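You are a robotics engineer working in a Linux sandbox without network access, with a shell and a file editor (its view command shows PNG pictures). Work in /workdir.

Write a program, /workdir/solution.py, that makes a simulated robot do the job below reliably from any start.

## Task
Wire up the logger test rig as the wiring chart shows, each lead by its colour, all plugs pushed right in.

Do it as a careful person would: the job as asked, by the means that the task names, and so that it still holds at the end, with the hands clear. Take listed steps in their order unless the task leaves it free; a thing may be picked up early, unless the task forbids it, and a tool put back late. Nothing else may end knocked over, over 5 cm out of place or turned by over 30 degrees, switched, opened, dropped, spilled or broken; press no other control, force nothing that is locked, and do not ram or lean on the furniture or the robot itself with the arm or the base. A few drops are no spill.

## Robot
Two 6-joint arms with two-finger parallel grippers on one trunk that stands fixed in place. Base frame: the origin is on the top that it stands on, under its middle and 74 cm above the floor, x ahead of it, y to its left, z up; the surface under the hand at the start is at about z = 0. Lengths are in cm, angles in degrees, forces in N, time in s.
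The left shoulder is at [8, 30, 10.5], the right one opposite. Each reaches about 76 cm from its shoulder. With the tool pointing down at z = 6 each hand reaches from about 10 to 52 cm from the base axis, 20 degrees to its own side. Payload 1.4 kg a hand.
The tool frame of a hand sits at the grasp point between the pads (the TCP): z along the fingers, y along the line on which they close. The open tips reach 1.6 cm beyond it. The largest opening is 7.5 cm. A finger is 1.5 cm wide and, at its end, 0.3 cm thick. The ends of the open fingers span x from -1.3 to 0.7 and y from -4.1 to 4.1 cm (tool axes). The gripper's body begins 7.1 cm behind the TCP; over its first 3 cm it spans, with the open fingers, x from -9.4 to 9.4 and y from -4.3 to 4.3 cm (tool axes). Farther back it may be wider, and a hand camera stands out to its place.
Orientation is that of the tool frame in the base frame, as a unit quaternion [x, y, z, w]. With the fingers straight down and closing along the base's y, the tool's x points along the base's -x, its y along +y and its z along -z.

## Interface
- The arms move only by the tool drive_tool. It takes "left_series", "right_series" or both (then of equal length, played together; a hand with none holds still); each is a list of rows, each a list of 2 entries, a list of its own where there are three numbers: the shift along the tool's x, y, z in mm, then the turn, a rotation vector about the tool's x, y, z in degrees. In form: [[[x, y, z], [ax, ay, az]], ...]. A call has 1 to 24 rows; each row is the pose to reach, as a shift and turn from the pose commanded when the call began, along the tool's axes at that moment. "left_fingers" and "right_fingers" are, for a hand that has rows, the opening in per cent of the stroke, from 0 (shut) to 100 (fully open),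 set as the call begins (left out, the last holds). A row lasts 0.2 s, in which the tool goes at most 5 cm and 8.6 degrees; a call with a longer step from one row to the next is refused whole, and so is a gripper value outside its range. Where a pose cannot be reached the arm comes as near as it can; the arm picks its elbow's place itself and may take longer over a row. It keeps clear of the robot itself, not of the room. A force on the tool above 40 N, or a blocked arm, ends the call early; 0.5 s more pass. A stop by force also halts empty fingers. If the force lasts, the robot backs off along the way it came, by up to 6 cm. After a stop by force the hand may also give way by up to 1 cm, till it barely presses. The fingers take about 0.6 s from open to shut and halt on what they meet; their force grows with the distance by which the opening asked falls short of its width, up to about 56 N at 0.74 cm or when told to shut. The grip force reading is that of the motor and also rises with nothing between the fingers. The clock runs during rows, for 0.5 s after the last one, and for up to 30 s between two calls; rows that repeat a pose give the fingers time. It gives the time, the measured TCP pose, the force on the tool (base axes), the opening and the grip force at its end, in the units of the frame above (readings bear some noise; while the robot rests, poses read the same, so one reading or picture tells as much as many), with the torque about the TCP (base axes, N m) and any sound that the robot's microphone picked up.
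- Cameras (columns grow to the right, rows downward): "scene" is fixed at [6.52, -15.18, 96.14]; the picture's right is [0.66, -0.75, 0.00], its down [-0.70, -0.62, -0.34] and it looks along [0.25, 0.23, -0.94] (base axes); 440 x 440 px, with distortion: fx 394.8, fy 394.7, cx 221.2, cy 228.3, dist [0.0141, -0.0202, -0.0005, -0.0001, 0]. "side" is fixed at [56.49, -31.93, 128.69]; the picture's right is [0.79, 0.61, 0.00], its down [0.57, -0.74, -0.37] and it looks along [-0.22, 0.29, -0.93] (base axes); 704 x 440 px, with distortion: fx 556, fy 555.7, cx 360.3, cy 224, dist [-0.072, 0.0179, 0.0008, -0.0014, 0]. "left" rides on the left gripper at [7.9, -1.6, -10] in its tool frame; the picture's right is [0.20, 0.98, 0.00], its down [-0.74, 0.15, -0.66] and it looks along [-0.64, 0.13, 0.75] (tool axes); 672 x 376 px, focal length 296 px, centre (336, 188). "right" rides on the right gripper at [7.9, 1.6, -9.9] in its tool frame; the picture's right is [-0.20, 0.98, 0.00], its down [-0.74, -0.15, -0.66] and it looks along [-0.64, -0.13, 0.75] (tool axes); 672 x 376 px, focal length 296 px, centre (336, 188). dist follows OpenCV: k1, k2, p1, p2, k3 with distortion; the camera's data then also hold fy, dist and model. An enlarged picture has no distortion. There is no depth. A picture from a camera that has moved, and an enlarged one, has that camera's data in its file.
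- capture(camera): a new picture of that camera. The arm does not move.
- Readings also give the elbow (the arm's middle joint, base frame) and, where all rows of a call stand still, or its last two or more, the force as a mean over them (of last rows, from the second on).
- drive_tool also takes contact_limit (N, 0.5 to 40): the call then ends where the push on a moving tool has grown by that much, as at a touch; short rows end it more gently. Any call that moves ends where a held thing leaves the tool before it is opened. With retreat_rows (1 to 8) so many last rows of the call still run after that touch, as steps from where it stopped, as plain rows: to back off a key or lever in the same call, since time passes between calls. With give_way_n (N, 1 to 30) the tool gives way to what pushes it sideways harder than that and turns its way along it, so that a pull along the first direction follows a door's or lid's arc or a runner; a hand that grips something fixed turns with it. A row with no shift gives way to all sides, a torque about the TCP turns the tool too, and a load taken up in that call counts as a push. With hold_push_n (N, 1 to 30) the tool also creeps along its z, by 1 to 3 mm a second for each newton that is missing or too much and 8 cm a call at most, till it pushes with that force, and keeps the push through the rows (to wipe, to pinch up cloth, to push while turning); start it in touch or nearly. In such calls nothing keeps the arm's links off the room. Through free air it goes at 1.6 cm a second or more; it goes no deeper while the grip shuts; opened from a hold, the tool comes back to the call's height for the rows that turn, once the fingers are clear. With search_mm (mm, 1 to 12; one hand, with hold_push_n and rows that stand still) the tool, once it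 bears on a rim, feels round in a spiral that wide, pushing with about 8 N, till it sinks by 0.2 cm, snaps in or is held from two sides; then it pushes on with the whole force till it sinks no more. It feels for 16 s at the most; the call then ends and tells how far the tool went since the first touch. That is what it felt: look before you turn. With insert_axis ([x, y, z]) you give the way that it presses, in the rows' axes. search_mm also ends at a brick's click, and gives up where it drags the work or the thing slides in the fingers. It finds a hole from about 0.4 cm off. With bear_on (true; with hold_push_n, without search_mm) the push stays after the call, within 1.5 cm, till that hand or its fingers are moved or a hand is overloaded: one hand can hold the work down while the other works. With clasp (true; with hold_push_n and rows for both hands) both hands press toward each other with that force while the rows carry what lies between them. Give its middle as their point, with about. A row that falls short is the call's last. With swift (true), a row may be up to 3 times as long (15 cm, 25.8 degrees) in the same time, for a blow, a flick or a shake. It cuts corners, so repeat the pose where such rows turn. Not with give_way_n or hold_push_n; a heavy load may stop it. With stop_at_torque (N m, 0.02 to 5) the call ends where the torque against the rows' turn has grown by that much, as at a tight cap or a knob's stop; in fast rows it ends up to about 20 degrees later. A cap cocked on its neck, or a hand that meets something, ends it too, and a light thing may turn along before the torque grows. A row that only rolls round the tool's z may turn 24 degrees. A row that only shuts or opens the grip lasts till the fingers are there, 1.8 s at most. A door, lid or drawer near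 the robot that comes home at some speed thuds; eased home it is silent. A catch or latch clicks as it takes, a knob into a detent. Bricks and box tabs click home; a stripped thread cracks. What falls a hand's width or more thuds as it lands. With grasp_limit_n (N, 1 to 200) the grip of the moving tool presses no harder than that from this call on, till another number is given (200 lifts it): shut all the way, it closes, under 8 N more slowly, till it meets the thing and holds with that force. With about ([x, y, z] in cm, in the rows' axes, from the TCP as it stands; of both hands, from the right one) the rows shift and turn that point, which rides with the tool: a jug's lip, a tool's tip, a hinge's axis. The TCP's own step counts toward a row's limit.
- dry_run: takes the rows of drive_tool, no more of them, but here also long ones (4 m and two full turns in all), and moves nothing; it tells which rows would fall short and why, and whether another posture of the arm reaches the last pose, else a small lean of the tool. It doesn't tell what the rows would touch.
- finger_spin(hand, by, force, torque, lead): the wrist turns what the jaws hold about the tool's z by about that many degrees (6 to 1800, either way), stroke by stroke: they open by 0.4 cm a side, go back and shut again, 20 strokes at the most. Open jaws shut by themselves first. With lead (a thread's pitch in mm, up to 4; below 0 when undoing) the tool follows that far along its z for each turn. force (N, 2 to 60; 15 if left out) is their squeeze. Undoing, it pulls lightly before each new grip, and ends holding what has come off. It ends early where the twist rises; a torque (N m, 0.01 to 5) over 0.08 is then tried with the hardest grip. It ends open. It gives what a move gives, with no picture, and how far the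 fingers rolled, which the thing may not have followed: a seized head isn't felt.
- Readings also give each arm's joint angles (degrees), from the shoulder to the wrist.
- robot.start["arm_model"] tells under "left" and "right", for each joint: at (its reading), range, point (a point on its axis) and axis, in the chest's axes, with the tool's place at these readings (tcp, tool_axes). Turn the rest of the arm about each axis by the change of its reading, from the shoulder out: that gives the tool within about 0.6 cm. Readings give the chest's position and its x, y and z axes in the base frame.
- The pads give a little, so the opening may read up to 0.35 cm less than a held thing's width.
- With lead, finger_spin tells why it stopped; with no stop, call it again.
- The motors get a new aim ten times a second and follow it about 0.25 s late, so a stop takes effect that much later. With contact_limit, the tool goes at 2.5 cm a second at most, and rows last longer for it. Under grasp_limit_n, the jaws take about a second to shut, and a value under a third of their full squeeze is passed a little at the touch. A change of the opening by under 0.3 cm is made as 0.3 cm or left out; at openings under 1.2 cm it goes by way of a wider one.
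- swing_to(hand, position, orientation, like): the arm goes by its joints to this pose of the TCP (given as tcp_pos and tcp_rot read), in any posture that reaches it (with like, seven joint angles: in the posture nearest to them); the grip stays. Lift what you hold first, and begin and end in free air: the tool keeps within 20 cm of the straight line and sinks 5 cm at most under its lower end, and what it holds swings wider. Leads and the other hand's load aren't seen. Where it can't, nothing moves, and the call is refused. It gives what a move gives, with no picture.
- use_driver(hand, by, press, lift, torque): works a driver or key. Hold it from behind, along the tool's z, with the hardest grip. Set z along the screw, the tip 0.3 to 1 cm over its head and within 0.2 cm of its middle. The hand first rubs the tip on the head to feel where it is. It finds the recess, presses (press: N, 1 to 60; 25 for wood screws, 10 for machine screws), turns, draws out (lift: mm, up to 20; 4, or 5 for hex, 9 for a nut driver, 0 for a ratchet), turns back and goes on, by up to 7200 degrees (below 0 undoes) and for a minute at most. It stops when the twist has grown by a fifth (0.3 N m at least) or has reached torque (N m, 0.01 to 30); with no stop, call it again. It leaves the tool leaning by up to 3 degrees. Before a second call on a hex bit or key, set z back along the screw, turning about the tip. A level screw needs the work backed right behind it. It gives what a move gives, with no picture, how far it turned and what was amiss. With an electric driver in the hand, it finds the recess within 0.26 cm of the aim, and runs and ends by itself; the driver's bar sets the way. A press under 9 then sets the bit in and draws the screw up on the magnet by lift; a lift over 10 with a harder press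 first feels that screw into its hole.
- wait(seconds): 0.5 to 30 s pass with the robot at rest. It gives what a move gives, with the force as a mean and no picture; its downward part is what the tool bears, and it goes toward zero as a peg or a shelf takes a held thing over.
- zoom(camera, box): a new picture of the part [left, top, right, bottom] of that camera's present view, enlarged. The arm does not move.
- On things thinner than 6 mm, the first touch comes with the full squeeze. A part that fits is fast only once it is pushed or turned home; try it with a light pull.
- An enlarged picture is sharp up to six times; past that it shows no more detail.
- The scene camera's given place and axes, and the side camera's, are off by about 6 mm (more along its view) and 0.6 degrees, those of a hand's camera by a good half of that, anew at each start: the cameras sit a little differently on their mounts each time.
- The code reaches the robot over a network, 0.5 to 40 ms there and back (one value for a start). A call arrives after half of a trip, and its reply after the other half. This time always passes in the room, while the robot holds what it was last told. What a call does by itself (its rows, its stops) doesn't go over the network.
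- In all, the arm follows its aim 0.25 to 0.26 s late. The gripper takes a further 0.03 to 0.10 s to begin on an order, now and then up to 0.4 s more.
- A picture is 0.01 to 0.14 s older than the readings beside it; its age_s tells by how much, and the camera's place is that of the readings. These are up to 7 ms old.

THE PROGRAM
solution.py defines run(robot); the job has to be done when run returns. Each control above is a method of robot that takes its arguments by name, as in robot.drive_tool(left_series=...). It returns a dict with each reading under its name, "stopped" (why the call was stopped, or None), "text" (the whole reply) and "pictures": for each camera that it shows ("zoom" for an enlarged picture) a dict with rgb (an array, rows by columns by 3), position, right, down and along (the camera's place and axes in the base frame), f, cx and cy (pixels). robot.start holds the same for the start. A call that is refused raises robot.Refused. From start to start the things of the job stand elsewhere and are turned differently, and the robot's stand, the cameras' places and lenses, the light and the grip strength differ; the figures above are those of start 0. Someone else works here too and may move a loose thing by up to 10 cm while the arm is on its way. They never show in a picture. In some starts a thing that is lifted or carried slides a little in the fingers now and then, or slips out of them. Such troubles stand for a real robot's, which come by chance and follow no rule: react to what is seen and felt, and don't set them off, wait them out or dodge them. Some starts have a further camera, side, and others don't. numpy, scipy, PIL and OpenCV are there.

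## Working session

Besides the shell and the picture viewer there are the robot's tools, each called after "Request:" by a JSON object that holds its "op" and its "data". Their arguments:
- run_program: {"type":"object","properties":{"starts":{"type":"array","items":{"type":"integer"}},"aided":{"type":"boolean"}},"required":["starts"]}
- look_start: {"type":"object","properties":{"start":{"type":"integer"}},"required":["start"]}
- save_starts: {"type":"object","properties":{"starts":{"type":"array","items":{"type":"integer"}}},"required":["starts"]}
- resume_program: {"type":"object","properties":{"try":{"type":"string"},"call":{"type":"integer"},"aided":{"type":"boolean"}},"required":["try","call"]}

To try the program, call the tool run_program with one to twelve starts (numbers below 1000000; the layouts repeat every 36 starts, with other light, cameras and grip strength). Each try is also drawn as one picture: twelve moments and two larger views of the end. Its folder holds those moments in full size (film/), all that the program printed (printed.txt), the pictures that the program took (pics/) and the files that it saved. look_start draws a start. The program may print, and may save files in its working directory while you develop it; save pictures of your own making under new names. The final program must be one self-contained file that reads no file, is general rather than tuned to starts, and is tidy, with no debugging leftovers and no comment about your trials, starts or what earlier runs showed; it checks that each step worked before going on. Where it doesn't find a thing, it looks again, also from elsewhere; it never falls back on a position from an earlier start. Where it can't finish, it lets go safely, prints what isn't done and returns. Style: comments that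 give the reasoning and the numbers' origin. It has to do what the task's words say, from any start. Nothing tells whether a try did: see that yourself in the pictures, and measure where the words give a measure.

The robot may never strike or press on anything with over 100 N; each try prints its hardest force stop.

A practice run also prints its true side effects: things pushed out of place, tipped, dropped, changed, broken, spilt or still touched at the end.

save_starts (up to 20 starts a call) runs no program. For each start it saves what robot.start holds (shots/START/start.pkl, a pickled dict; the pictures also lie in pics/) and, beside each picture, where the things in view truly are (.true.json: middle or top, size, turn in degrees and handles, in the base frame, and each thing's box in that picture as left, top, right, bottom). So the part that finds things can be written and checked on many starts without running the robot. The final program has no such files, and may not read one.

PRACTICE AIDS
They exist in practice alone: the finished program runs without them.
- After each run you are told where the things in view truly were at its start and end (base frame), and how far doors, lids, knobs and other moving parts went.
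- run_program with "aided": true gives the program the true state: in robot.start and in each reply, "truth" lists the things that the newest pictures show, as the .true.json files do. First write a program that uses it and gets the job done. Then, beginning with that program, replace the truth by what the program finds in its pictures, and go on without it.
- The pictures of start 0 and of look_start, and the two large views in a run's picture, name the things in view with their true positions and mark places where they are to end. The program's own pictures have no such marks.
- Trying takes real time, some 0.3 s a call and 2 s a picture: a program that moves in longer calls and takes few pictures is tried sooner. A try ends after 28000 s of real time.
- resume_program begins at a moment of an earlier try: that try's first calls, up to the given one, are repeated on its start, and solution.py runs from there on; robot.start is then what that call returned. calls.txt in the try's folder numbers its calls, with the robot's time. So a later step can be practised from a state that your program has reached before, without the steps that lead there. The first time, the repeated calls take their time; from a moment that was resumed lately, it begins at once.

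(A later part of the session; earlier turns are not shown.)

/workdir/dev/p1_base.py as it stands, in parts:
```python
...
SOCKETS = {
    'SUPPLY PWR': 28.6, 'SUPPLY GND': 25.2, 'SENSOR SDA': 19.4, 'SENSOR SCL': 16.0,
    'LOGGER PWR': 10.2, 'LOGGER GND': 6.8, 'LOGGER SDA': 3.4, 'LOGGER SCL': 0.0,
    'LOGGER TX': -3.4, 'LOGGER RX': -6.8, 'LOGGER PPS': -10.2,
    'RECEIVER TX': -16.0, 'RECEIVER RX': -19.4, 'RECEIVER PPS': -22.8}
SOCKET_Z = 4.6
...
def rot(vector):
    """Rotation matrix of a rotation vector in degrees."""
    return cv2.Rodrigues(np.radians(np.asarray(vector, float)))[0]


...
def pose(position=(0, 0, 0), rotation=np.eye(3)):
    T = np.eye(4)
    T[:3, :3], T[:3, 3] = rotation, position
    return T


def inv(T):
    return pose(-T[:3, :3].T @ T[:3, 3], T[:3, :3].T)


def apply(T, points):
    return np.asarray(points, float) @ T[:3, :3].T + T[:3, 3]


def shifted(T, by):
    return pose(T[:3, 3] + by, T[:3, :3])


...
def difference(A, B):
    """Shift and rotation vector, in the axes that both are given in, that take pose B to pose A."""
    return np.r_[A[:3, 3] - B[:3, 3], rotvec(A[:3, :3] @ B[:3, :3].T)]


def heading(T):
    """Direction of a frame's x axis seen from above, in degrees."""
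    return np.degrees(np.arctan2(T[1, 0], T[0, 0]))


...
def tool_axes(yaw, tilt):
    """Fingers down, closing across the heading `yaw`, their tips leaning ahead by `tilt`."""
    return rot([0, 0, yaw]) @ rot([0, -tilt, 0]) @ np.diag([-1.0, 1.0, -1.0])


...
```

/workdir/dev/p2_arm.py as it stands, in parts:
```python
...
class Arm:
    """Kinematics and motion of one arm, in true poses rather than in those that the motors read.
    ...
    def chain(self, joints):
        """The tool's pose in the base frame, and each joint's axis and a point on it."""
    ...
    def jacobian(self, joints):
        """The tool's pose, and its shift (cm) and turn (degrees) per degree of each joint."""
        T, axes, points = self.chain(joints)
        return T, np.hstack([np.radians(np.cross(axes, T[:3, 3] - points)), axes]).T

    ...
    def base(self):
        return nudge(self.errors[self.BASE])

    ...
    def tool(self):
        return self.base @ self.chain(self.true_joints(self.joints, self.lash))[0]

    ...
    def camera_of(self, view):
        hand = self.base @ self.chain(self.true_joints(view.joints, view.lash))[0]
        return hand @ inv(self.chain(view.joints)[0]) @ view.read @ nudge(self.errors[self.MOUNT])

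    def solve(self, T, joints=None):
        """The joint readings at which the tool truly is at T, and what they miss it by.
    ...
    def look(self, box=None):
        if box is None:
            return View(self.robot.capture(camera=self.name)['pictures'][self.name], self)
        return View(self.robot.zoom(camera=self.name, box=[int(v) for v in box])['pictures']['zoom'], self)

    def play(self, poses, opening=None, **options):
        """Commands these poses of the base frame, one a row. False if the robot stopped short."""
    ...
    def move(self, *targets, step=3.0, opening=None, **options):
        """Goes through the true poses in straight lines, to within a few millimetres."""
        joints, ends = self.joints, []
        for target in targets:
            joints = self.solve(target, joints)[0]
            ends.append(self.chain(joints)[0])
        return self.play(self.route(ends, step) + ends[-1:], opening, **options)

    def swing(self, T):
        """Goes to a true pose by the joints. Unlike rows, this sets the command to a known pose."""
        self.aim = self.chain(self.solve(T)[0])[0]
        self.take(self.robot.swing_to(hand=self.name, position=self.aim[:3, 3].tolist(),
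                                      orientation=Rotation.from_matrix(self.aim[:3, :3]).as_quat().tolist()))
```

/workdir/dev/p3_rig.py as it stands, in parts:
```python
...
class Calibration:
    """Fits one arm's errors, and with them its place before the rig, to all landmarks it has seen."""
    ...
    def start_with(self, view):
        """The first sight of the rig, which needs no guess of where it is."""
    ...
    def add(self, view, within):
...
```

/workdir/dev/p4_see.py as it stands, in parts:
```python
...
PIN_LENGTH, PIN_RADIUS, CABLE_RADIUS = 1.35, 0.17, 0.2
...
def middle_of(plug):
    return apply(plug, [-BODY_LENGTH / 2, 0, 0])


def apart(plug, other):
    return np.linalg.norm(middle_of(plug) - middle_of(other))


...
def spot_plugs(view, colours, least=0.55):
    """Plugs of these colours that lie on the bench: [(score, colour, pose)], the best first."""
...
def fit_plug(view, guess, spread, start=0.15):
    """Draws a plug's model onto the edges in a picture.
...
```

```bash
cd /workdir/dev; cat x5.py rec.py build.sh show.py lg.py t_cal.py t_col.py t_sp.py; ls ../runs ..
```

```text
np.set_printoptions(precision=2,suppress=True,linewidth=170)
_NOTES=[]
def lean(arm,p,yaw,tilt):
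    for t in range(tilt,60,4):
        q,miss=arm.solve(pose(p,tool_axes(yaw,t)),arm.zero)
        if miss<0.05 and min((q-arm.limits[:,0]).min(),(arm.limits[:,1]-q).min())>2: break
    return pose(p,tool_axes(yaw,t))
def run(robot):
    arms=[Arm(robot,h) for h in HANDS]
    for a in arms:
        s=a.side; C=Calibration(a)
        a.move(shifted(a.tool,[-4,0,3])); a.swing(lean(a,[-16,7*s,20],0,25)); ok=C.start_with(a.look()); n=[]
        for p,yaw,t in (([-10,3+10*s,8],-20*s,35),([-9,3+16*s,8],25*s,35),([-14,3+8*s,16],0,4),([-24,3+8*s,16],0,8),([-24,3+28*s,16],0,8),([-14,3+28*s,16],0,4)):
            r=a.move(lean(a,p,yaw,t)); n.append((int(r),int(C.add(a.look(),1.5))))
        print(ok,n,a.errors[:6])
        a.move(pose([-16,3+36*s,16],tool_axes(0,15)))


# ---- development only: records every call
class _Rec:
    def __init__(s, robot):
        s._r, s.start, s.Refused, s.log = robot, robot.start, robot.Refused, []
    def __getattr__(s, name):
        def call(**kw):
            try:
                r = getattr(s._r, name)(**kw)
            except s.Refused as e:
                s.log.append((name, kw, 'refused: %s' % e)); raise
            s.log.append((name, kw, r))
            return r
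        return call
_run = run
def run(robot):
    import pickle, gzip, traceback
    rec = _Rec(robot)
    globals()['_REC'] = rec
    try:
        _run(rec)
    except Exception:
        traceback.print_exc(); print(traceback.format_exc()[-1500:])
    finally:
        pickle.dump(dict(start=robot.start, log=rec.log, notes=globals().get('_NOTES')), open('log.pkl', 'wb'))
#!/bin/bash
cd /workdir/dev; cat "$@" > ../solution.py
import pickle,sys,cv2,numpy as np
from mont import mont
def pics(run):
    D=pickle.load(open(f'../runs/{run}/log.pkl','rb')); out=[]
    for i,(n,kw,r) in enumerate(D['log']):
        if isinstance(r,dict):
            for c,p in r.get('pictures',{}).items(): out.append((i+1,p))
    return out
if __name__=='__main__':
    P=pics(sys.argv[1]); cols=int(sys.argv[2]); sc=float(sys.argv[3])
    if len(sys.argv)>4:
        a=sys.argv[4]
        if ':' in a: lo,hi=map(int,a.split(':')); P=[p for p in P if lo<=p[0]<=hi]
        else: w=set(map(int,a.split(','))); P=[p for p in P if p[0] in w]
    print([p[0] for p in P])
    mont([p[1]['rgb'][...,::-1].copy() for p in P],cols,'v/a.png',sc,[p[0] for p in P])
import pickle,sys,re
D=pickle.load(open(f'../runs/{sys.argv[1]}/log.pkl','rb')); lo,hi=(int(v) for v in sys.argv[2:4])
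for i,(n,kw,r) in enumerate(D['log'],1):
    if not lo<=i<=hi: continue
    if not isinstance(r,dict): print(i,n,r); continue
    h='right' if 'right_series' in kw or kw.get('hand')=='right' or kw.get('camera')=='right' else 'left'
    rest=[l for l in r['text'].split('\n') if not re.match(r'(left|right)_|chest|time_s|(left|right) joints allow',l)]
    if n in('zoom','capture'): print(i,n,kw); continue
    print(i,n,h,len(kw.get(h+'_series',[])),{k:v for k,v in kw.items() if 'series' not in k and n!='swing_to'},r.get('time_s'),r.get(h+'_tcp_pos'),'w',r.get(h+'_width'),'F',r.get(h+'_mean force',r.get(h+'_force')),r.get(h+'_joint angles') if len(sys.argv)>4 else '',r['stopped'] or '',rest or '')
import pickle,sys,time,types
exec(''.join(open(f).read() for f in('p1_base.py','p2_arm.py','p3_rig.py','p4_see.py')))
np.set_printoptions(precision=2,suppress=True,linewidth=170)
from mont import mont
if __name__=='__main__':
  TP=pickle.load(open('trueposes.pkl','rb'))
  for s in (0,5,12):
    D=pickle.load(open(f'../runs/004_start{s}/log.pkl','rb'))
    rb=types.SimpleNamespace(start=pickle.load(open(f'../shots/{s}/start.pkl','rb')))
    arms=[Arm(rb,h) for h in HANDS]; V=[]
    for l in D['log']:
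        a=arms[HANDS.index(l['hand'])]; a.take(l['read']); V.append(View(l['pic'],a))
    W=inv(pose([*TP[s]['place'][:2],0],rot([0,0,TP[s]['place'][2]])))
    for a,first in zip(arms,(12,32)):
        C=Calibration(a); t=time.time(); print(C.start_with(V[first]),a.gravity(a.joints))
        for i,v in enumerate(V):
            if v.arm is not a or i==first: continue
            v.T=a.camera_of(v); f=find_landmarks(v,1.2)
            if f: print(len(f),'%.1f'%np.sqrt(np.mean(C.linearise(v,f)[0]**2)),end=' | ')
            C.add(v,1.2)
        print(time.time()-t); print(a.errors)
        P=np.array([C.place(v,f) for v,f in C.sightings]); print('play',P.std(0))
        print([round(float(np.sqrt(np.mean((v.project(LANDMARKS[[i for i,_ in f]])-[p for _,p in f])**2))),2) for v,f in C.sightings])
        E=np.array([difference(v.T@pose([0,0,14]),W@TP[s]['T'][V.index(v)]@pose([0,0,14])) for v,f in C.sightings]); print('vs sfm',E.mean(0),E.std(0))
def replay(run,upto=10**9):
    """yields (call number, arm, View) with the arms' readings followed"""
    D=pickle.load(open(f'../runs/{run}/log.pkl','rb')); rb=types.SimpleNamespace(start=D['start']); arms={h:Arm(rb,h) for h in HANDS}
    for i,(n,kw,r) in enumerate(D['log'][:upto],1):
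        if not isinstance(r,dict): continue
        if n in('capture','zoom'):
            if kw['camera'] in arms: a=arms[kw['camera']]; yield i,a,View(list(r['pictures'].values())[0],a)
        elif 'left_tcp_pos' in r:
            for a in arms.values(): a.take(r)
from t_cal import *
def mk(d):
    v=View.__new__(View); v.__dict__.update(d); return v
def views(s):
    V=[mk(d) for d in pickle.load(open(f'sv_{s}.pkl','rb'))]
    for h in HANDS:
        own=[v for v in V if v.hand==h]; a=types.SimpleNamespace(camera_on_tool=own[-1].cam,name=h)
        for v in own: v.arm=a
        a.wood=np.median([w for w in map(wood_colour,own) if w is not None],axis=0)
    return V
BGR=dict(red=(0,0,255),black=(0,0,0),blue=(255,0,0),yellow=(0,255,255),green=(0,200,0),orange=(0,128,255),white=(255,255,255),wood=(110,130,140))
def paint(v):
    im=sum(v.shares[c][...,None]*np.array(b) for c,b in BGR.items()); im[v.blind]=im[v.blind]*.5+(100,0,100); return np.clip(im,0,255).astype(np.uint8)
def draw(im,v,T,col=(255,0,255),S=1):
    for P in plug_shapes(T)+[apply(T,[[0,0,0],[PIN_LENGTH,0,0],[1,0.01,0]])]: cv2.polylines(im,[(cv2.convexHull(((v.project(P)+.5)*S-.5).astype(np.float32))*16).astype(np.int32)],True,col,1,cv2.LINE_AA,4)
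if __name__=='__main__':
  S=400; A=np.full((S*2,S*2,3),255,np.uint8); B=A.copy(); woods=[]
  for s in (4,13,17,20,26,29,33,34):
    for v in views(s):
        u=np.stack(np.meshgrid(np.arange(672),np.arange(376)),-1); r=v.rays(u); P=v.T[:3,3]+r*((0.3-v.T[2,3])/np.minimum(r[...,2:],-1e-3))
        m=(P[...,0]>-25)&(P[...,0]<-2)&(P[...,1]>-26)&(P[...,1]<36)&(u[...,1]<130)
        if m.sum()<8000: continue
        im=cv2.GaussianBlur(v.rgb.astype(np.float32),(0,0),.7); w=np.median(im[m],0); woods.append((s,v.hand,w))
        flat=cv2.morphologyEx(im,cv2.MORPH_GRADIENT,np.ones((3,3))).max(2)<22
        c=im[m&flat]; n=c/w; l=np.log(n+.03); x=l[:,0]-l[:,1]; y=l[:,2]-l[:,1]; z=l.mean(1); col=np.clip(n*[150,135,100],0,255)[:,::-1]
        i=np.clip((x*200+S-60).astype(int),0,799); j=np.clip((S-y*200).astype(int),0,799); A[j,i]=col
        k=np.abs(x)<.35; B[np.clip((S-z[k]*200).astype(int),0,799),np.clip((y[k]*200+S).astype(int),0,799)]=col[k]
  for im,x0 in((A,S-60),(B,S)):
    for g in range(-4,5): cv2.line(im,(x0+g*100,0),(x0+g*100,799),(0,0,0) if g==0 else (200,200,200)); cv2.line(im,(0,S+g*100),(799,S+g*100),(0,0,0) if g==0 else (200,200,200))
  mont([A,B],2,'v/a.png')
  for s,h,w in woods[:24]: print(s,h[0],w.round(),np.log(w[[0,2]]/w[1]),end=' | ')
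from t_col import *
from mont import plot
R=[]
for s in (4,13,17,20,26,29,33,34):
    V=views(s); F={c:[] for c in CHART}
    for k,v in enumerate(V):
        for sc,c,T in spot_plugs(v,list(CHART)):
            T2,q=fit_plug(v,T,[.3,.3,.03,3,1,6]); px=v.f/np.linalg.norm(T[:3,3]-v.T[:3,3])
            body=outline(v,plug_shapes(T2)[:1]); al=outline(v,plug_shapes(T2)); ring=outline(v,plug_shapes(T2),int(1.0*px))&~outline(v,plug_shapes(T2),int(.25*px))
            ext=apply(T2,[[x,y,0] for x in(-4.4,-1.2,1) for y in(-.9,.9)]); u=v.project(ext); ok=v.inside(u); ok[ok]=~v.blind[u[ok,1].astype(int),u[ok,0].astype(int)]
            F[c].append((sc,k,T2,q,v.shares['wood'][ring&~v.blind].mean(),v.shares[c][body].mean(),ok.mean()))
    for c,f in F.items():
        f.sort(key=lambda x:-x[0]); G=[]
        for x in f:
            g=next((g for g in G if apart(g[0][2],x[2])<1.2),None)
            g.append(x) if g else G.append([x])
        for i,g in enumerate(G):
            for x in g: R.append((i<2 and apart(g[0][2],x[2])<.4 and abs(wrap(heading(g[0][2])-heading(x[2])))<10,c in('black','white'),x[0],*x[3:],s,x[1],*x[2][:2,3]))
pickle.dump(R,open('feat.pkl','wb'))
R=np.array(R,float); ims=[]
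for bw in(0,1):
  for full in (1,0):
    A=R[(R[:,1]==bw)&((R[:,6]==1)==full)]; t=A[:,0]>0
    for j in(3,4,5): ims.append(plot([(A[~t,2],A[~t,j]),(A[t,2],A[t,j])],(.5,1,0,1),260,str((bw,full,j))))
mont(ims,6,'v/a.png')
..:
dev
pics
runs
shots
solution.py
start0

../runs:
003_start0
004_start0
004_start12
004_start5
005_start0
006_start0
006_start12
007_start1
007_start2
008_start0
009_start0
009_start7
010_start7
011_start13
011_start17
011_start20
011_start26
011_start29
011_start33
011_start34
011_start4
011_start7
```

View /workdir/start0/pics/000_scene.png

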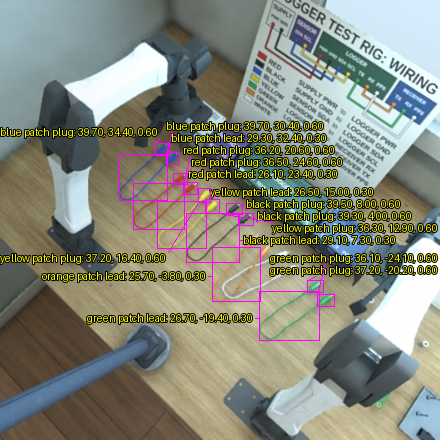

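```bash
cd /workdir/dev; python3 show.py 011_start20 3 0.8; cat mont.py; ls ../runs/011_start20 ../runs/011_start20/*| head -60; tail -5 ../runs/011_start20/calls.txt
```

```text
[3, 5, 7, 9, 11, 13, 15, 19, 21, 23, 25, 27, 29, 31]
import sys, cv2, numpy as np
def mont(files, cols, out, scale=1.0, labels=None):
    ims=[cv2.imread(f) if isinstance(f,str) else f for f in files]
    ims=[cv2.resize(i,None,fx=scale,fy=scale,interpolation=cv2.INTER_AREA if scale<1 else cv2.INTER_CUBIC) for i in ims]
    h=max(i.shape[0] for i in ims); w=max(i.shape[1] for i in ims)
    rows=(len(ims)+cols-1)//cols
    M=np.zeros((rows*h,cols*w,3),np.uint8)
    for k,i in enumerate(ims):
        r,c=divmod(k,cols)
        M[r*h:r*h+i.shape[0],c*w:c*w+i.shape[1]]=i
        if labels: cv2.putText(M,str(labels[k]),(c*w+4,r*h+18),0,0.6,(255,0,255),2)
    cv2.imwrite(out,M)
def plot(series,lim=None,size=230,title=''):
    im=np.full((size,size,3),255,np.uint8); A=np.concatenate([np.c_[x,y] for x,y in series])
    x0,x1,y0,y1=lim or (A[:,0].min(),A[:,0].max()+1e-9,A[:,1].min(),A[:,1].max()+1e-9)
    f=lambda x,y:(int(8+(x-x0)/(x1-x0)*(size-16)),int(size-8-(y-y0)/(y1-y0)*(size-16)))
    cv2.line(im,f(x0,0),f(x1,0),(180,180,180)); cv2.line(im,f(0,y0),f(0,y1),(180,180,180)); cv2.rectangle(im,(0,0),(size-1,size-1),(0,0,0))
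    for (x,y),c in zip(series,[(0,0,255),(255,0,0),(0,150,0),(0,0,0),(200,0,200),(0,160,200),(128,128,128)]):
        for a,b in zip(x,y): cv2.circle(im,f(a,b),2,c,-1)
    cv2.putText(im,'%s x%.2g..%.2g y%.2g..%.2g'%(title,x0,x1,y0,y1),(3,12),0,.36,(0,0,0)); return im
if __name__=='__main__':
    mont(sys.argv[4:],int(sys.argv[1]),sys.argv[2],float(sys.argv[3]))
../runs/011_start20/calls.txt
../runs/011_start20/film.png
../runs/011_start20/log.pkl
../runs/011_start20/printed.txt
../runs/011_start20/solution.py

../runs/011_start20:
calls.txt
film
film.png
log.pkl
pics
printed.txt
solution.py

../runs/011_start20/film:
00_0s.png
01_7s.png
02_7s.png
03_13s.png
04_13s.png
05_18s.png
06_18s.png
07_25s.png
08_25s.png
09_30s.png
10_30s.png
11_31s.png

../runs/011_start20/pics:
000_left.json
000_left.png
000_right.json
000_right.png
000_scene.json
000_scene.png
000_side.json
000_side.png
003_left.json
003_left.png
005_left.json
005_left.png
008_left.json
008_left.png
010_left.json
010_left.png
012_left.json
012_left.png
015_left.json
015_left.png
017_left.json
017_left.png
022_right.json
022_right.png
024_right.json
024_right.png
026_right.json
026_right.png
029_right.json
029_right.png
28 28.4 s drive_tool
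29 28.4 s capture
30 30.0 s drive_tool
31 30.0 s capture
32 31.4 s drive_tool
```

View /workdir/dev/v/a.png

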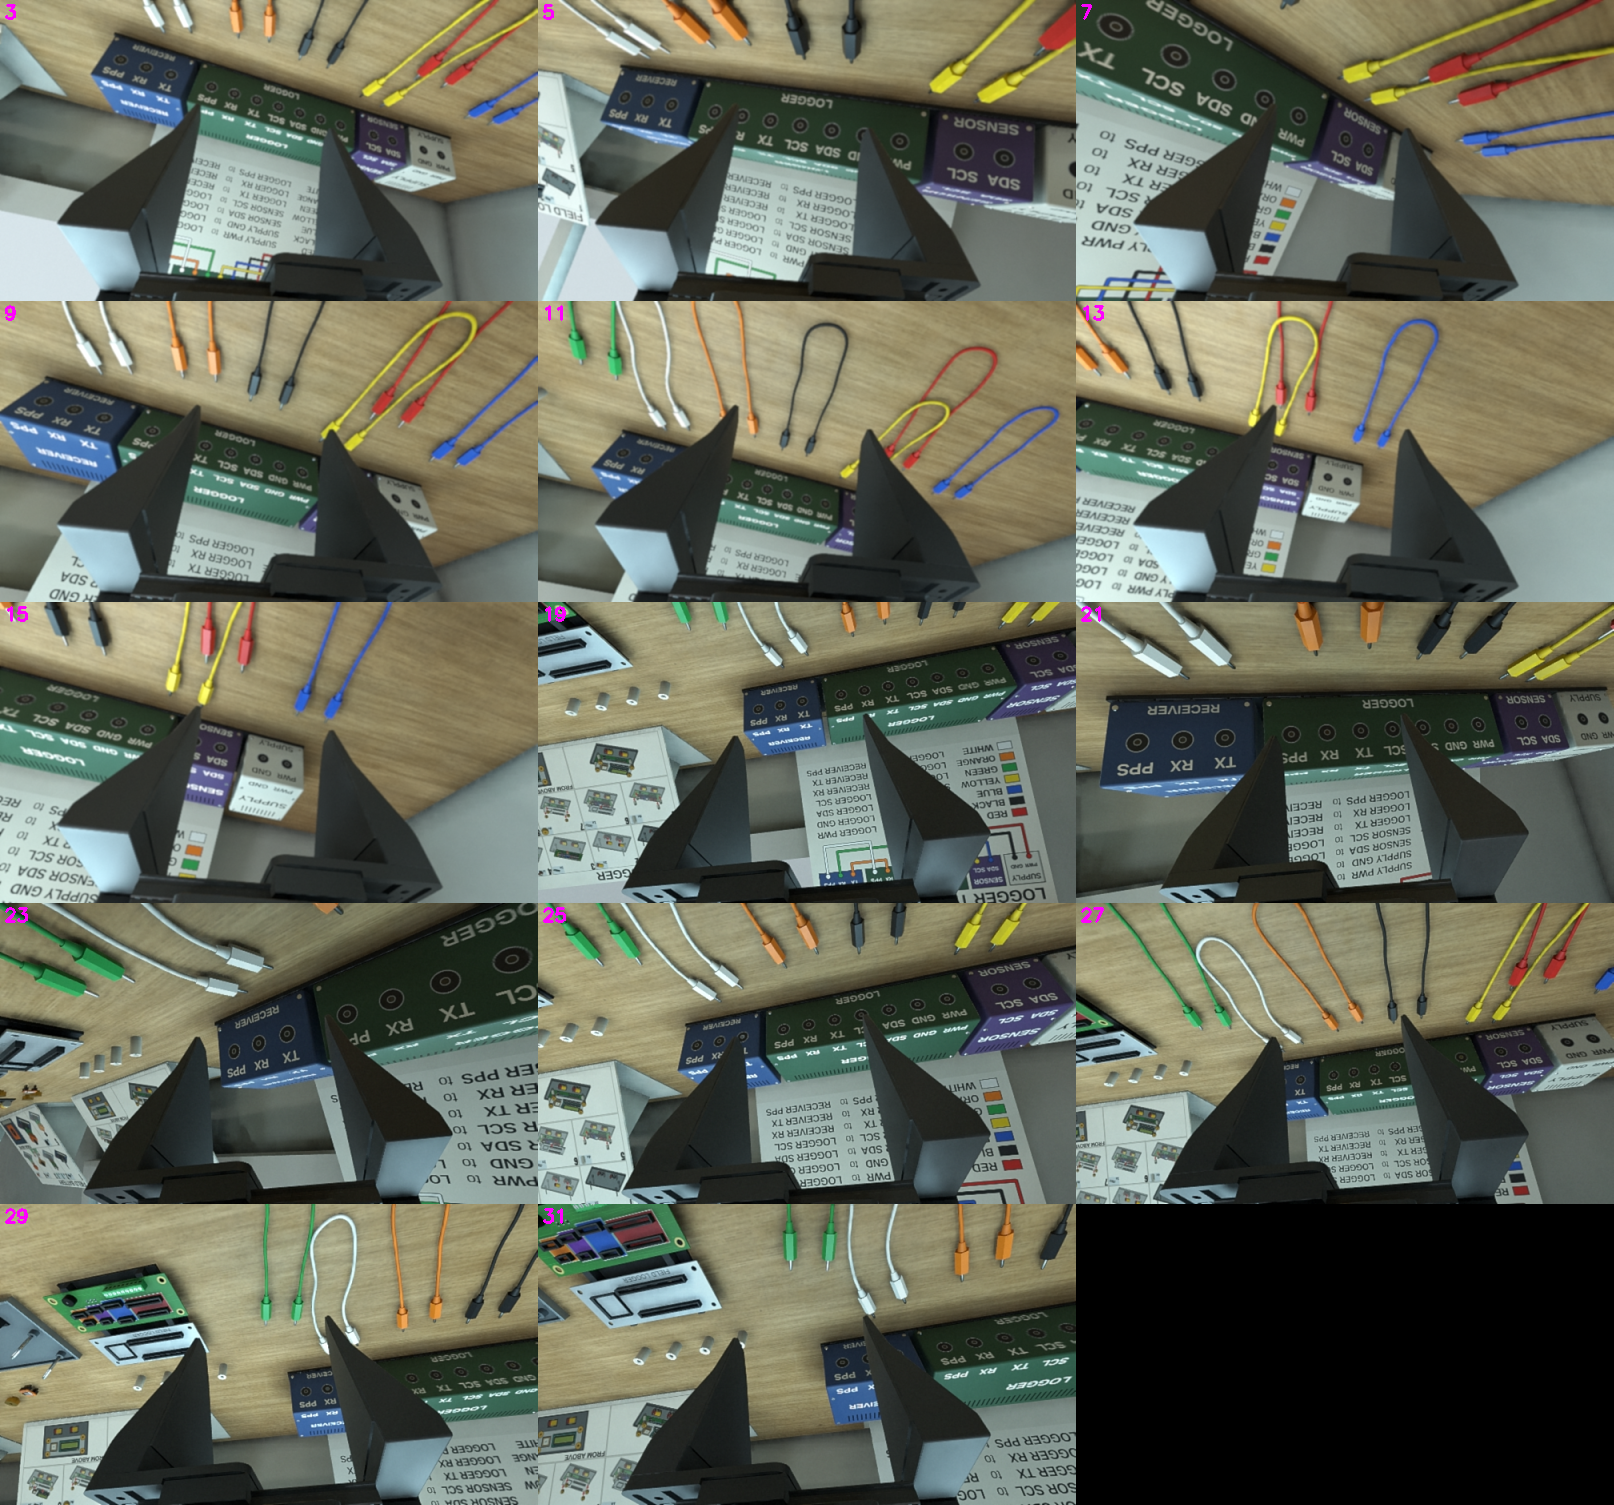

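```bash
cd /workdir/dev; cat x4.py; cat ../runs/010_start7/printed.txt | head -60; grep -n "def run" -A45 ../runs/008_start0/solution.py | head -70
```

```text
np.set_printoptions(precision=2,suppress=True,linewidth=170)
_NOTES=[]
def run(robot):
    L,R=arms=[Arm(robot,h) for h in HANDS]
    T=pose([-8,12,12],tool_axes(0,35)); L.swing(T); q=L.solve(T)[0]
    def go(cmd,tag,rows=1):
        L.play([L.chain(cmd)[0]]*rows); _NOTES.append(dict(tag=tag,cmd=cmd-q,after=L.joints-q))
    for k in list(range(0,25))+list(range(25,-1,-1)): go(q+0.06*k,'all')
    for k in list(range(0,20))+list(range(20,-1,-1)): go(q+0.08*k*np.array([0,0,0,1,1,0]),'wrist')
    for rep in range(8):
        amp=[2,-1.85,1.7,-1.55,1.4,-1.25,1.1,-0.95,0.8,0]
        L.play([L.chain(q+a*L.FRICTION)[0] for a in amp]); print(L.joints-q)
    for rep in range(6):
        L.play([L.chain(q+a)[0] for a in (-1,-1.5,-1.5,-1,-.5,0,0)]); print('up',L.joints-q)
    for rep in range(4):
        L.play([L.chain(q+a)[0] for a in (1,1.5,1.5,1,.5,0,0)]); print('down',L.joints-q)
[-0.13 -0.07  0.2  -0.01 -0.04 -0.27]
[-0.19  0.13 -0.    0.2  -0.13 -0.06]
[-0.03 -0.06  0.18 -0.02 -0.04  0.14]
[ 0.04  0.04  0.14 -0.01 -0.04 -0.18]
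[ 0.02  0.2   0.27 -0.21 -0.06 -0.04]
[ 0.13  0.15  0.19  0.08  0.06 -0.05]
[-0.05  0.31 -0.2   0.31 -0.04 -0.17]
[-0.03  0.21  0.07 -0.01 -0.04 -0.06]
up [-0.32 -0.6  -0.3  -0.5  -0.43 -0.38]
up [-0.26 -0.65  0.   -0.51 -0.34 -0.25]
up [-0.24 -0.65 -0.02 -0.42 -0.46 -0.44]
up [ 0.03 -0.15 -0.09 -0.08 -0.05 -0.04]
up [-0.39 -0.43 -0.31 -0.52 -0.45 -0.35]
up [-0.12 -0.59 -0.09 -0.69 -0.33 -0.26]
down [0.19 0.54 0.81 0.1  0.25 0.15]
down [ 0.06  0.38  0.79 -0.09  0.07  0.14]
down [0.18 0.53 0.77 0.29 0.26 0.15]
down [0.28 0.82 0.22 0.71 0.28 0.33]
498:def run(robot):
499-    L,R=arms=[Arm(robot,h) for h in HANDS]
500-    # side views of the fingers (rig frame guess: base at x=-45)
501-    L.swing(pose([-15,8,13],tool_axes(0,0))); L.move(L.tool,opening=1.2)
502-    R.swing(pose([-13,-12,12],tool_axes(60,30))); R.move(pose([-13,-5,9],tool_axes(90,35)))
503-    def zoom(a,p,w):
504-        v=View(robot.start['pictures'][a.name],a); v.T=a.tool@a.camera_on_tool; u=v.project(p)
505-        u=np.clip(u,[w/2,w*.28],[672-w/2,376-w*.28])
506-        return a.look([u[0]-w/2,u[1]-w*.28,u[0]+w/2,u[1]+w*.28])
507-    zoom(R,L.tool[:3,3],400); zoom(R,L.tool[:3,3],130)
508-    L.move(pose([-15,8,13],tool_axes(-90,0))); zoom(R,L.tool[:3,3],130)
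509-    L.move(pose([-15,8,13],tool_axes(-45,0)),opening=4); zoom(R,L.tool[:3,3],130)
510-    R.move(pose([-13,-25,14],tool_axes(0,10)))
511-    rng=np.random.default_rng(1)
512-    for mode in ('back','dither','dither2'):
513-        E=[]
514-        for k in range(8):
515-            T=pose(np.array([-12,rng.uniform(-3,25),8])+rng.normal(0,1,3),tool_axes(rng.uniform(-20,20),30))
516-            L.move(T); e=[np.linalg.norm(difference(L.tool,T)[:3])]
517-            q=L.solve(T)[0]; cmd=q.copy()
518-            for it in range(3):
519-                need=q-L.joints; before=L.joints
520-                if mode=='back':
521-                    lead=cmd-L.joints; want=np.sign(need)*L.FRICTION
522-                    cmd=np.where(np.abs(need)<0.03,L.joints+0.7*lead,np.where(lead*np.sign(need)>0.6*L.FRICTION,cmd+need,q+want*0.9))
523-                    L.play([L.chain(cmd)[0]]*2)
524-                else:
525-                    if it: cmd=cmd+0.7*need
526-                    amp=[1.5,1.5,-1.3,-1.3,1.15,1.15,-1.0,-1.0,0.9,0.9,-0.8,-0.8,0.7,0.7,0] if mode=='dither' else [2,-1.85,1.7,-1.55,1.4,-1.25,1.1,-0.95,0.8,0]
527-                    L.play([L.chain(cmd+a*L.FRICTION)[0] for a in amp])
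528-                e.append(np.linalg.norm(difference(L.tool,T)[:3]))
529-                _NOTES.append(dict(mode=mode,it=it,q=q,cmd=cmd.copy(),before=before,after=L.joints,err=difference(L.tool,T)))
530-            if k<3:
531-                b=L.tool; L.take(robot.wait(seconds=4)); e.append(np.linalg.norm(difference(L.tool,b)[:3]))
532-            else: e.append(0)
533-            E.append(e)
534-        E=np.array(E)*10; print(mode,'mean mm',E.mean(0),'max',E.max(0),L.reply['time_s'])
535-
536-
537-# ---- development only: records every call
538-class _Rec:
539-    def __init__(s, robot):
540-        s._r, s.start, s.Refused, s.log = robot, robot.start, robot.Refused, []
541-    def __getattr__(s, name):
542-        def call(**kw):
543-            try:
--
551:def run(robot):
552-    import pickle, gzip, traceback
553-    rec = _Rec(robot)
554-    globals()['_REC'] = rec
555-    try:
556-        _run(rec)
557-    except Exception:
558-        traceback.print_exc(); print(traceback.format_exc()[-1500:])
559-    finally:
560-        pickle.dump(dict(start=robot.start, log=rec.log, notes=globals().get('_NOTES')), open('log.pkl', 'wb'))
```

```bash
cd /workdir/dev; cat > x6.py <<'E'

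np.set_printoptions(precision=2,suppress=True,linewidth=170)
_NOTES=[]
DITHER=[2,-1.85,1.7,-1.55,1.4,-1.25,1.1,-0.95,0.8,0]
def lean(arm,p,yaw,tilt):
    for t in range(tilt,60,4):
        q,miss=arm.solve(pose(p,tool_axes(yaw,t)),arm.zero)
        if miss<0.05 and min((q-arm.limits[:,0]).min(),(arm.limits[:,1]-q).min())>2: break
    return pose(p,tool_axes(yaw,t))
def zoom(a,p,w):
    l=apply(inv(a.tool@a.camera_on_tool),p); P=a.robot.start['pictures'][a.name]; u=l[:2]/l[2]*P['f']+[P['cx'],P['cy']]
    u=np.clip(u,[w/2,w*.28],[672-w/2,376-w*.28])
    return a.look([u[0]-w/2,u[1]-w*.28,u[0]+w/2,u[1]+w*.28])
def settle(a,T,tol=0.12,n=4):
    q=a.solve(T)[0]
    for k in range(n):
        a.play([a.chain(q+a.trim+d*a.FRICTION)[0] for d in DITHER]); a.trim=a.trim+0.4*(q-a.joints)
        e=difference(a.tool,T)
        if np.linalg.norm(e[:3])<tol: break
    return e
def pushed(a,T,F,at):
    q=a.solve(T)[0]; _,J=a.jacobian(q); F=np.asarray(F,float); R=a.base[:3,:3].T
    torque=(J[:3].T@(R@F)*57.3+J[3:].T@(R@np.cross(at-T[:3,3],F)))/100
    return q+a.trim+np.degrees(torque/a.STIFFNESS)
def grip_pose(plug,up=0.1):
    axes=tool_axes(heading(plug),35); c=apply(plug,[-1.7,0,0]); c[2]=up
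    return pose(c-axes@[0.75,0,1.57],axes)
def run(robot):
    a=Arm(robot,'left'); s=1; C=Calibration(a); a.trim=np.array([0,-.1,-.15,0,0,0])
    a.move(shifted(a.tool,[-4,0,3])); a.swing(lean(a,[-16,7*s,20],0,25)); V=[a.look()]; C.start_with(V[0])
    for p,yaw,t in (([-10,3+10*s,8],-20*s,35),([-9,3+16*s,8],25*s,35),([-14,3+8*s,16],0,4),([-24,3+8*s,16],0,8),([-24,3+28*s,16],0,8),([-14,3+28*s,16],0,4)):
        a.move(lean(a,p,yaw,t)); V.append(a.look()); C.add(V[-1],1.5)
    for v in V: v.T=a.camera_of(v)
    a.wood=np.median([w for w in map(wood_colour,V) if w is not None],axis=0)
    F=sorted((f for v in V[3:] for f in spot_plugs(v,['yellow'])),key=lambda f:-f[0]); plug=F[0][2]
    a.move(shifted(grip_pose(plug),[0,0,8]),shifted(grip_pose(plug),[0,0,4]),opening=2.8)
    v=a.look(); C.add(v,1.0); z=zoom(a,middle_of(plug),224); z.T=v.T@inv(v.read)@z.read
    sc,_,p2=min(spot_plugs(z,['yellow']),key=lambda f:apart(f[2],plug)); p3,q=fit_plug(z,p2,[.3,.3,.03,3,1,6]); print('hover',sc,q,difference(p3,plug))
    plug=p3; _NOTES.append(('hover',z.T,plug))
    G=grip_pose(plug); print('above',settle(a,shifted(G,[0,0,1.3])))
    print('down',settle(a,G,0.15,2)); zoom(a,middle_of(plug),224)
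    a.play([a.aim]*4,opening=0); print('w',a.opening,difference(a.tool,G))
    held=inv(a.tool)@pose(plug[:3,3]+[0,0,.09],rot([0,0,heading(a.tool@pose(rotation=np.diag([-1.,1,-1])))]))@pose(rotation=rot([30,0,0])); held[1,3]=0
    a.move(shifted(G,[0,0,5]))
    def refit(held,tag,spread=[.2,.05,.15,2,4,1]):
        z=zoom(a,middle_of(a.tool@held),130); tool=z.T@inv(a.camera_on_tool); p,q=fit_plug(z,tool@held,spread); _NOTES.append((tag,z.T,p))
        print(tag,round(q,2),difference(p,tool@held)); return inv(tool)@p
    held=refit(held,'lifted')
    y=SOCKETS['SENSOR SCL']
    def tool_for(x,dy=0,dz=0): return pose([x-PIN_LENGTH,y+dy,SOCKET_Z+dz],rot([30,0,0]))@inv(held)
    a.move(shifted(tool_for(-3),[0,0,2]),tool_for(-1.5)); C.add(a.look(),1); held=refit(held,'near')
    tip=lambda:apply(a.tool@held,[PIN_LENGTH,0,0])-[0,y,SOCKET_Z]
    for k,(dy,dz) in enumerate([(0,0),(0,0),(.15,0),(-.15,0),(0,.15),(0,-.15),(.3,0),(-.3,0),(0,.3),(0,-.3),(0,0)]):
        settle(a,tool_for(-.5,dy,dz),.08); v=a.look(); C.add(v,.5); t0=tip(); seen=apply(v.T@inv(a.camera_on_tool)@held,[PIN_LENGTH,0,0])-[0,y,SOCKET_Z]
        a.play([a.chain(pushed(a,tool_for(x,dy,dz),[f,0,0],np.array([0,y,SOCKET_Z])))[0] for x,f in((-.3,1),(-.1,2),(.1,3),(.3,3),(.5,3),(.5,3))])
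        print((dy,dz),'before',t0,seen,'after',tip(),'F',a.force); zoom(a,[0,y,SOCKET_Z],130)
        if k<10: a.move(tool_for(-1.2,dy,dz),step=.5)
    for f in (4,6,8,10,13,16,20,24):
        a.play([a.chain(pushed(a,tool_for(min(tip()[0]+.2,1.35)),[f,0,0],np.array([0,y,SOCKET_Z])))[0]]*3)
        print(f,tip(),difference(a.tool,tool_for(0))[3:],a.force,a.reply['text'].split('\n')[-1][:80] if 'sound' in a.reply['text'].lower() or 'heard' in a.reply['text'].lower() else ''); zoom(a,[0,y,SOCKET_Z],130)
    a.play([a.chain(pushed(a,tool_for(tip()[0]),[f,0,0],np.array([0,y,SOCKET_Z])))[0] for f in(16,8,2,0)]); print(tip()); refit(held,'seated')
    a.play([a.aim]*3,opening=2.4); zoom(a,[0,y,SOCKET_Z],130); a.move(shifted(a.tool,[-1,0,4])); zoom(a,[0,y,SOCKET_Z],224)
    a.move(lean(a,[-4,y,14],0,4),opening=7.5); zoom(a,[0,y,SOCKET_Z],224)
E
./build.sh p1_base.py p2_arm.py p3_rig.py p4_see.py x6.py rec.py
```

```text
(no output)
```

Request:
{"op": "run_program", "data": {"starts": [0], "aided": true}}

```text
start 0: the program ran to its end; ended at 174 s after 124 calls; force stops 0; side effects: yellow patch lead a is still touched; picture: runs/012_start0/film.png
truly, at the start (base frame, cm): red patch lead middle [26.1, 23.4, 0.3]; red patch plug middle [36.5, 24.6, 0.6], turned -95.0 degrees; red patch plug middle [36.2, 20.6, 0.6], turned -95.0 degrees; black patch lead middle [29.1, 7.3, 0.3]; black patch plug middle [39.5, 8.0, 0.6], turned -98.0 degrees; black patch plug middle [39.3, 4.0, 0.6], turned -99.0 degrees; blue patch lead middle [29.3, 32.4, 0.3]; blue patch plug middle [39.7, 34.4, 0.6], turned -90.0 degrees; blue patch plug middle [39.7, 30.4, 0.6], turned -90.0 degrees; yellow patch lead middle [26.5, 15.0, 0.3]; yellow patch plug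 middle [37.2, 16.4, 0.6], turned -87.0 degrees; yellow patch plug middle [36.3, 12.9, 0.6], turned -92.0 degrees; green patch lead middle [26.7, -19.4, 0.3]; green patch plug middle [37.2, -20.2, 0.6], turned -105.0 degrees; green patch plug middle [36.1, -24.1, 0.6], turned -105.0 degrees; orange patch lead middle [25.7, -3.8, 0.3]
truly, at the end (base frame, cm): red patch lead middle [26.1, 23.4, 0.3]; red patch plug middle [36.5, 24.6, 0.6], turned -95.0 degrees; red patch plug middle [36.2, 20.6, 0.6], turned -95.0 degrees; black patch lead middle [29.1, 7.3, 0.3]; black patch plug middle [39.5, 8.0, 0.6], turned -98.0 degrees; black patch plug middle [39.3, 4.0, 0.6], turned -99.0 degrees; blue patch lead middle [29.3, 32.4, 0.3]; blue patch plug middle [39.7, 34.4, 0.6], turned -90.0 degrees; blue patch plug middle [39.7, 30.4, 0.6], turned -90.0 degrees; yellow patch lead middle [32.4, 19.2, 1.7]; yellow patch plug middle [43.9, 17.9, 4.6], turned -91.0 degrees; yellow patch plug middle [38.3, 11.3, 0.6], turned -120.0 degrees; green patch lead middle [26.7, -19.4, 0.3]; green patch plug middle [37.2, -20.2, 0.6], turned -105.0 degrees; green patch plug middle [36.1, -24.1, 0.6], turned -105.0 degrees; orange patch lead middle [25.7, -3.8, 0.3]
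-0.29] F [-6.8  0.2  0.4]
(0, 0) before [-0.55 -0.12 -0.01] [-0.59 -0.1  -0.02] after [ 0.04 -0.14  0.21] F [-6.1  0.5  0.1]
4 [ 0.08 -0.15  0.22] [ 0.12  0.09 -0.07] [-5.48 -0.41  1.22] 
6 [ 0.37 -0.15  0.25] [-0.19 -0.56  0.15] [-4.98 -0.41 -2.04] 
8 [ 0.56 -0.15  0.27] [-0.3  -0.76  0.27] [-10.19   0.41  -0.32] 
10 [ 0.71 -0.16  0.3 ] [-0.22 -0.81  0.03] [-13.62   0.78   0.95] 
13 [ 1.19 -0.15  0.34] [-0.46 -1.2   0.16] [-14.41   0.65  -1.54] heard: snap
16 [ 1.27 -0.16  0.37] [-0.33 -0.98  0.21] [-21.04   1.55   0.01] 
20 [ 1.36 -0.18  0.42] [-0.42 -1.18  0.3 ] [-24.03   1.44   0.54] 
24 [ 0.82 -0.15  0.2 ] [-0.22  0.33 -0.27] [-26.42   0.79   0.59] 
Traceback (most recent call last):
  File "solution.py", line 870, in run
    _run(rec)
    ~~~~^^^^^
  File "solution.py", line 846, in run
    a.play([a.chain(pushed(a,tool_for(tip()[0]),[f,0,0],np.array([0,y,SOCKET_Z])))[0] for f in(16,8,2,0)]); print(tip()); refit(held,'seated')
    ~~~~~~^^^^^^^^^^^^^^^^^^^^^^^^^^^^^^^^^^^^^^^^^^^^^^^^^^^^^^^^^^^^^^^^^^^^^^^^^^^^^^^^^^^^^^^^^^^^^^^^
  File "solution.py", line 285, in play
    self.take(self.robot.drive_tool(**{self.name + '_series': rows}, **options))
              ~~~~~~~~~~~~~~~~~~~~~^^^^^^^^^^^^^^^^^^^^^^^^^^^^^^^^^^^^^^^^^^^^
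  File "solution.py", line 858, in call
    r = getattr(s._r, name)(**kw)
Refused: row 1 steps farther than a row can; nothing moved
Traceback (most recent call last):
  File "solution.py", line 870, in run
    _run(rec)
    ~~~~^^^^^
  File "solution.py", line 846, in run
    a.play([a.chain(pushed(a,tool_for(tip()[0]),[f,0,0],np.array([0,y,SOCKET_Z])))[0] for f in(16,8,2,0)]); print(tip()); refit(held,'seated')
    ~~~~~~^^^^^^^^^^^^^^^^^^^^^^^^^^^^^^^^^^^^^^^^^^^^^^^^^^^^^^^^^^^^^^^^^^^^^^^^^^^^^^^^^^^^^^^^^^^^^^^^
  File "solution.py", line 285, in play
    self.take(self.robot.drive_tool(**{self.name + '_series': rows}, **options))
              ~~~~~~~~~~~~~~~~~~~~~^^^^^^^^^^^^^^^^^^^^^^^^^^^^^^^^^^^^^^^^^^^^
  File "solution.py", line 858, in call
    r = getattr(s._r, name)(**kw)
Refused: row 1 steps farther than a row can; nothing moved
```

```bash
cd /workdir/dev; head -20 ../runs/012_start0/printed.txt; python3 lg.py 012_start0 14 30; python3 lg.py 012_start0 105 124; python3 - <<'E'
import pickle
D=pickle.load(open('../runs/012_start0/log.pkl','rb'))
for n,kw,r in D['log']:
    if isinstance(r,dict) and 'snap' in r['text']: print(r.keys()); print(r['text'])
E
python3 show.py 012_start0 4 0.6 16:40
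```

```text
hover 0.9430502653121948 0.989247311827957 [ 0.07  0.08  0.03  0.12 -0.64  0.91]
above [ 0.01 -0.07  0.03 -0.13 -0.12 -0.16]
down [-0.09 -0.01  0.02  0.02  0.21 -0.09]
w 1.22 [-0.05 -0.05  0.05 -0.12  0.06 -0.16]
lifted 0.54 [-0.02  0.02  0.01 -2.09 -2.03 -1.02]
near 0.55 [-0.3  -0.04  0.1  -2.14  1.44  0.76]
(0, 0) before [-0.51  0.14 -0.04] [-0.56  0.07 -0.07] after [ 0.09 -0.06  0.21] F [-6.7  0.8  0.1]
(0, 0) before [-0.6  -0.05 -0.09] [-0.65 -0.09 -0.13] after [-0.3  -0.14  0.08] F [-8.   1.1  1.3]
(0.15, 0) before [-0.51 -0.01  0.02] [-0.52  0.13 -0.01] after [-0.37  0.08  0.07] F [-7.6 -0.7  1. ]
(-0.15, 0) before [-0.5  -0.23 -0.03] [-0.58 -0.28 -0.05] after [-0.33 -0.26  0.1 ] F [-7.8  0.7  1.3]
(0, 0.15) before [-0.49 -0.18  0.24] [-0.53 -0.13  0.2 ] after [ 0.06 -0.12  0.21] F [-5.6  0.5  0.6]
(0, -0.15) before [-0.58 -0.03 -0.16] [-0.65 -0.09 -0.2 ] after [-0.36 -0.19 -0.15] F [-7.1  0.8  1.5]
(0.3, 0) before [-0.54  0.23 -0.07] [-0.6   0.28 -0.1 ] after [-0.36  0.22 -0.06] F [-7.5  0.4  0.3]
(-0.3, 0) before [-0.48 -0.33  0.  ] [-0.54 -0.39 -0.  ] after [-0.36 -0.37 -0.01] F [-7.4 -0.7  1.1]
(0, 0.3) before [-0.64 -0.1   0.27] [-0.67 -0.08  0.25] after [ 0.02 -0.15  0.24] F [-5.   0.3 -0.5]
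(0, -0.3) before [-0.47  0.   -0.3 ] [-0.53 -0.1  -0.33] after [-0.33 -0.04 -0.29] F [-6.8  0.2  0.4]
(0, 0) before [-0.55 -0.12 -0.01] [-0.59 -0.1  -0.02] after [ 0.04 -0.14  0.21] F [-6.1  0.5  0.1]
4 [ 0.08 -0.15  0.22] [ 0.12  0.09 -0.07] [-5.48 -0.41  1.22] 
6 [ 0.37 -0.15  0.25] [-0.19 -0.56  0.15] [-4.98 -0.41 -2.04] 
8 [ 0.56 -0.15  0.27] [-0.3  -0.76  0.27] [-10.19   0.41  -0.32] 
14 drive_tool left 5 {} 14.2 [31.11, 33.43, 15.9] w 7.51 F [-1.5, -0.5, -0.5]   
15 capture {'camera': 'left'}
16 drive_tool left 10 {'left_fingers': 37.33333333333333} 17.9 [36.48, 16.67, 5.47] w 2.81 F [-0.6, -0.6, 0.4]   
17 capture {'camera': 'left'}
18 zoom {'camera': 'left', 'box': [235, 17, 459, 142]}
19 drive_tool left 10 {} 21.0 [36.52, 16.82, 2.46] w 2.81 F [-0.1, 0.9, -0.9]   
20 drive_tool left 10 {} 23.5 [36.41, 16.86, 1.16] w 2.81 F [-2.0, 0.8, -0.3]   
21 zoom {'camera': 'left', 'box': [221, 99, 445, 224]}
22 drive_tool left 4 {'left_fingers': 0.0} 25.0 [36.46, 16.85, 1.17] w 1.22 F [0.04, -0.37, -0.1]   
23 drive_tool left 3 {} 26.2 [36.41, 17.0, 5.66] w 1.22 F [-0.2, 0.2, -1.0]   
24 zoom {'camera': 'left', 'box': [268, 126, 398, 199]}
25 drive_tool left 4 {} 27.5 [40.21, 18.61, 5.22] w 1.22 F [-0.4, -0.8, 0.9]   
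26 capture {'camera': 'left'}
27 zoom {'camera': 'left', 'box': [269, 126, 399, 199]}
28 drive_tool left 10 {} 30.2 [41.73, 18.61, 5.03] w 1.22 F [0.1, 1.2, -0.4]   
29 drive_tool left 10 {} 32.7 [41.63, 18.52, 4.87] w 1.22 F [0.7, 0.1, -0.9]   
30 drive_tool left 10 {} 35.2 [41.7, 18.42, 4.97] w 1.22 F [0.8, 0.5, -0.1]   
105 capture {'camera': 'left'}
106 drive_tool left 6 {} 164.9 [42.32, 18.37, 5.21] w 1.22 F [-6.1, 0.5, 0.1]   
107 zoom {'camera': 'left', 'box': [263, 138, 393, 211]}
108 drive_tool left 3 {} 166.1 [42.35, 18.37, 5.22] w 1.22 F [-5.48, -0.41, 1.22]   
109 zoom {'camera': 'left', 'box': [263, 138, 393, 211]}
110 drive_tool left 3 {} 167.2 [42.65, 18.35, 5.19] w 1.22 F [-4.98, -0.41, -2.04]   
111 zoom {'camera': 'left', 'box': [264, 136, 394, 208]}
112 drive_tool left 3 {} 168.4 [42.83, 18.34, 5.2] w 1.22 F [-10.19, 0.41, -0.32]   
113 zoom {'camera': 'left', 'box': [265, 134, 395, 207]}
114 drive_tool left 3 {} 169.5 [42.98, 18.34, 5.23] w 1.22 F [-13.62, 0.78, 0.95]   
115 zoom {'camera': 'left', 'box': [266, 133, 396, 206]}
116 drive_tool left 3 {} 170.7 [43.45, 18.33, 5.23] w 1.22 F [-14.41, 0.65, -1.54]   ['heard: snap']
117 zoom {'camera': 'left', 'box': [267, 130, 397, 202]}
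118 drive_tool left 3 {} 171.8 [43.53, 18.29, 5.28] w 1.22 F [-21.04, 1.55, 0.01]   
119 zoom {'camera': 'left', 'box': [268, 129, 398, 201]}
120 drive_tool left 3 {} 173.0 [43.63, 18.28, 5.32] w 1.22 F [-24.03, 1.44, 0.54]   
121 zoom {'camera': 'left', 'box': [268, 127, 398, 200]}
122 drive_tool left 3 {} 174.3 [43.09, 18.35, 5.2] w 1.22 F [-26.42, 0.79, 0.59]  stopped in row 3 (left hand): the arm was blocked; the commanded pose is now the measured one ['stops so far: 1', 'stopped in row 3 (left hand): the arm was blocked; the commanded pose is now the measured one']
123 zoom {'camera': 'left', 'box': [265, 134, 395, 207]}
124 drive_tool refused: row 1 steps farther than a row can; nothing moved
dict_keys(['stopped', 'text', 'time_s', 'left_tcp_pos', 'left_tcp_rot', 'left_force', 'left_mean force', 'left_ft_torque', 'left_width', 'left_gripper_force', 'left_joint angles', 'left_elbow', 'right_tcp_pos', 'right_tcp_rot', 'right_force', 'right_mean force', 'right_ft_torque', 'right_width', 'right_gripper_force', 'right_joint angles', 'right_elbow', "left joints allow a turn about the tool's z of", 'chest position', 'chest axes', 'heard', 'truth', 'pictures'])
time_s: 170.7
left_tcp_pos: [43.45, 18.33, 5.23]
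left_tcp_rot: [0.018, 0.958, 0.042, 0.283]
left_force: [-14.5, 0.0, -1.1]
left_mean force: [-14.41, 0.65, -1.54]
left_ft_torque: [-0.04, 0.08, 0.0]
left_width: 1.22
left_gripper_force: 55.4
left_joint angles: [22.2, 11.5, 0.0, 111.8, 27.1, 105.6, 15.9]
left_elbow: [12.7, 27.29, 36.39]
right_tcp_pos: [39.8, -29.62, 12.05]
right_tcp_rot: [-0.002, 1.0, 0.004, -0.013]
right_force: [0.1, 0.6, 0.6]
right_mean force: [-0.17, -0.28, -0.15]
right_ft_torque: [-0.02, 0.02, -0.01]
right_width: 7.51
right_gripper_force: 0.1
right_joint angles: [0.4, 26.2, 0.0, 73.6, 81.7, 89.6, 0.2]
right_elbow: [19.6, -29.89, 34.2]
left joints allow a turn about the tool's z of: [130.0, -100.0]
chest position: [-0.01, 0.0, 10.51]
chest axes: [[1.0, 0.0, 0.0], [0.0, 1.0, 0.0], [0.0, 0.0, 1.0]]
heard: snap
[17, 18, 21, 24, 26, 27, 32, 34, 40]
```

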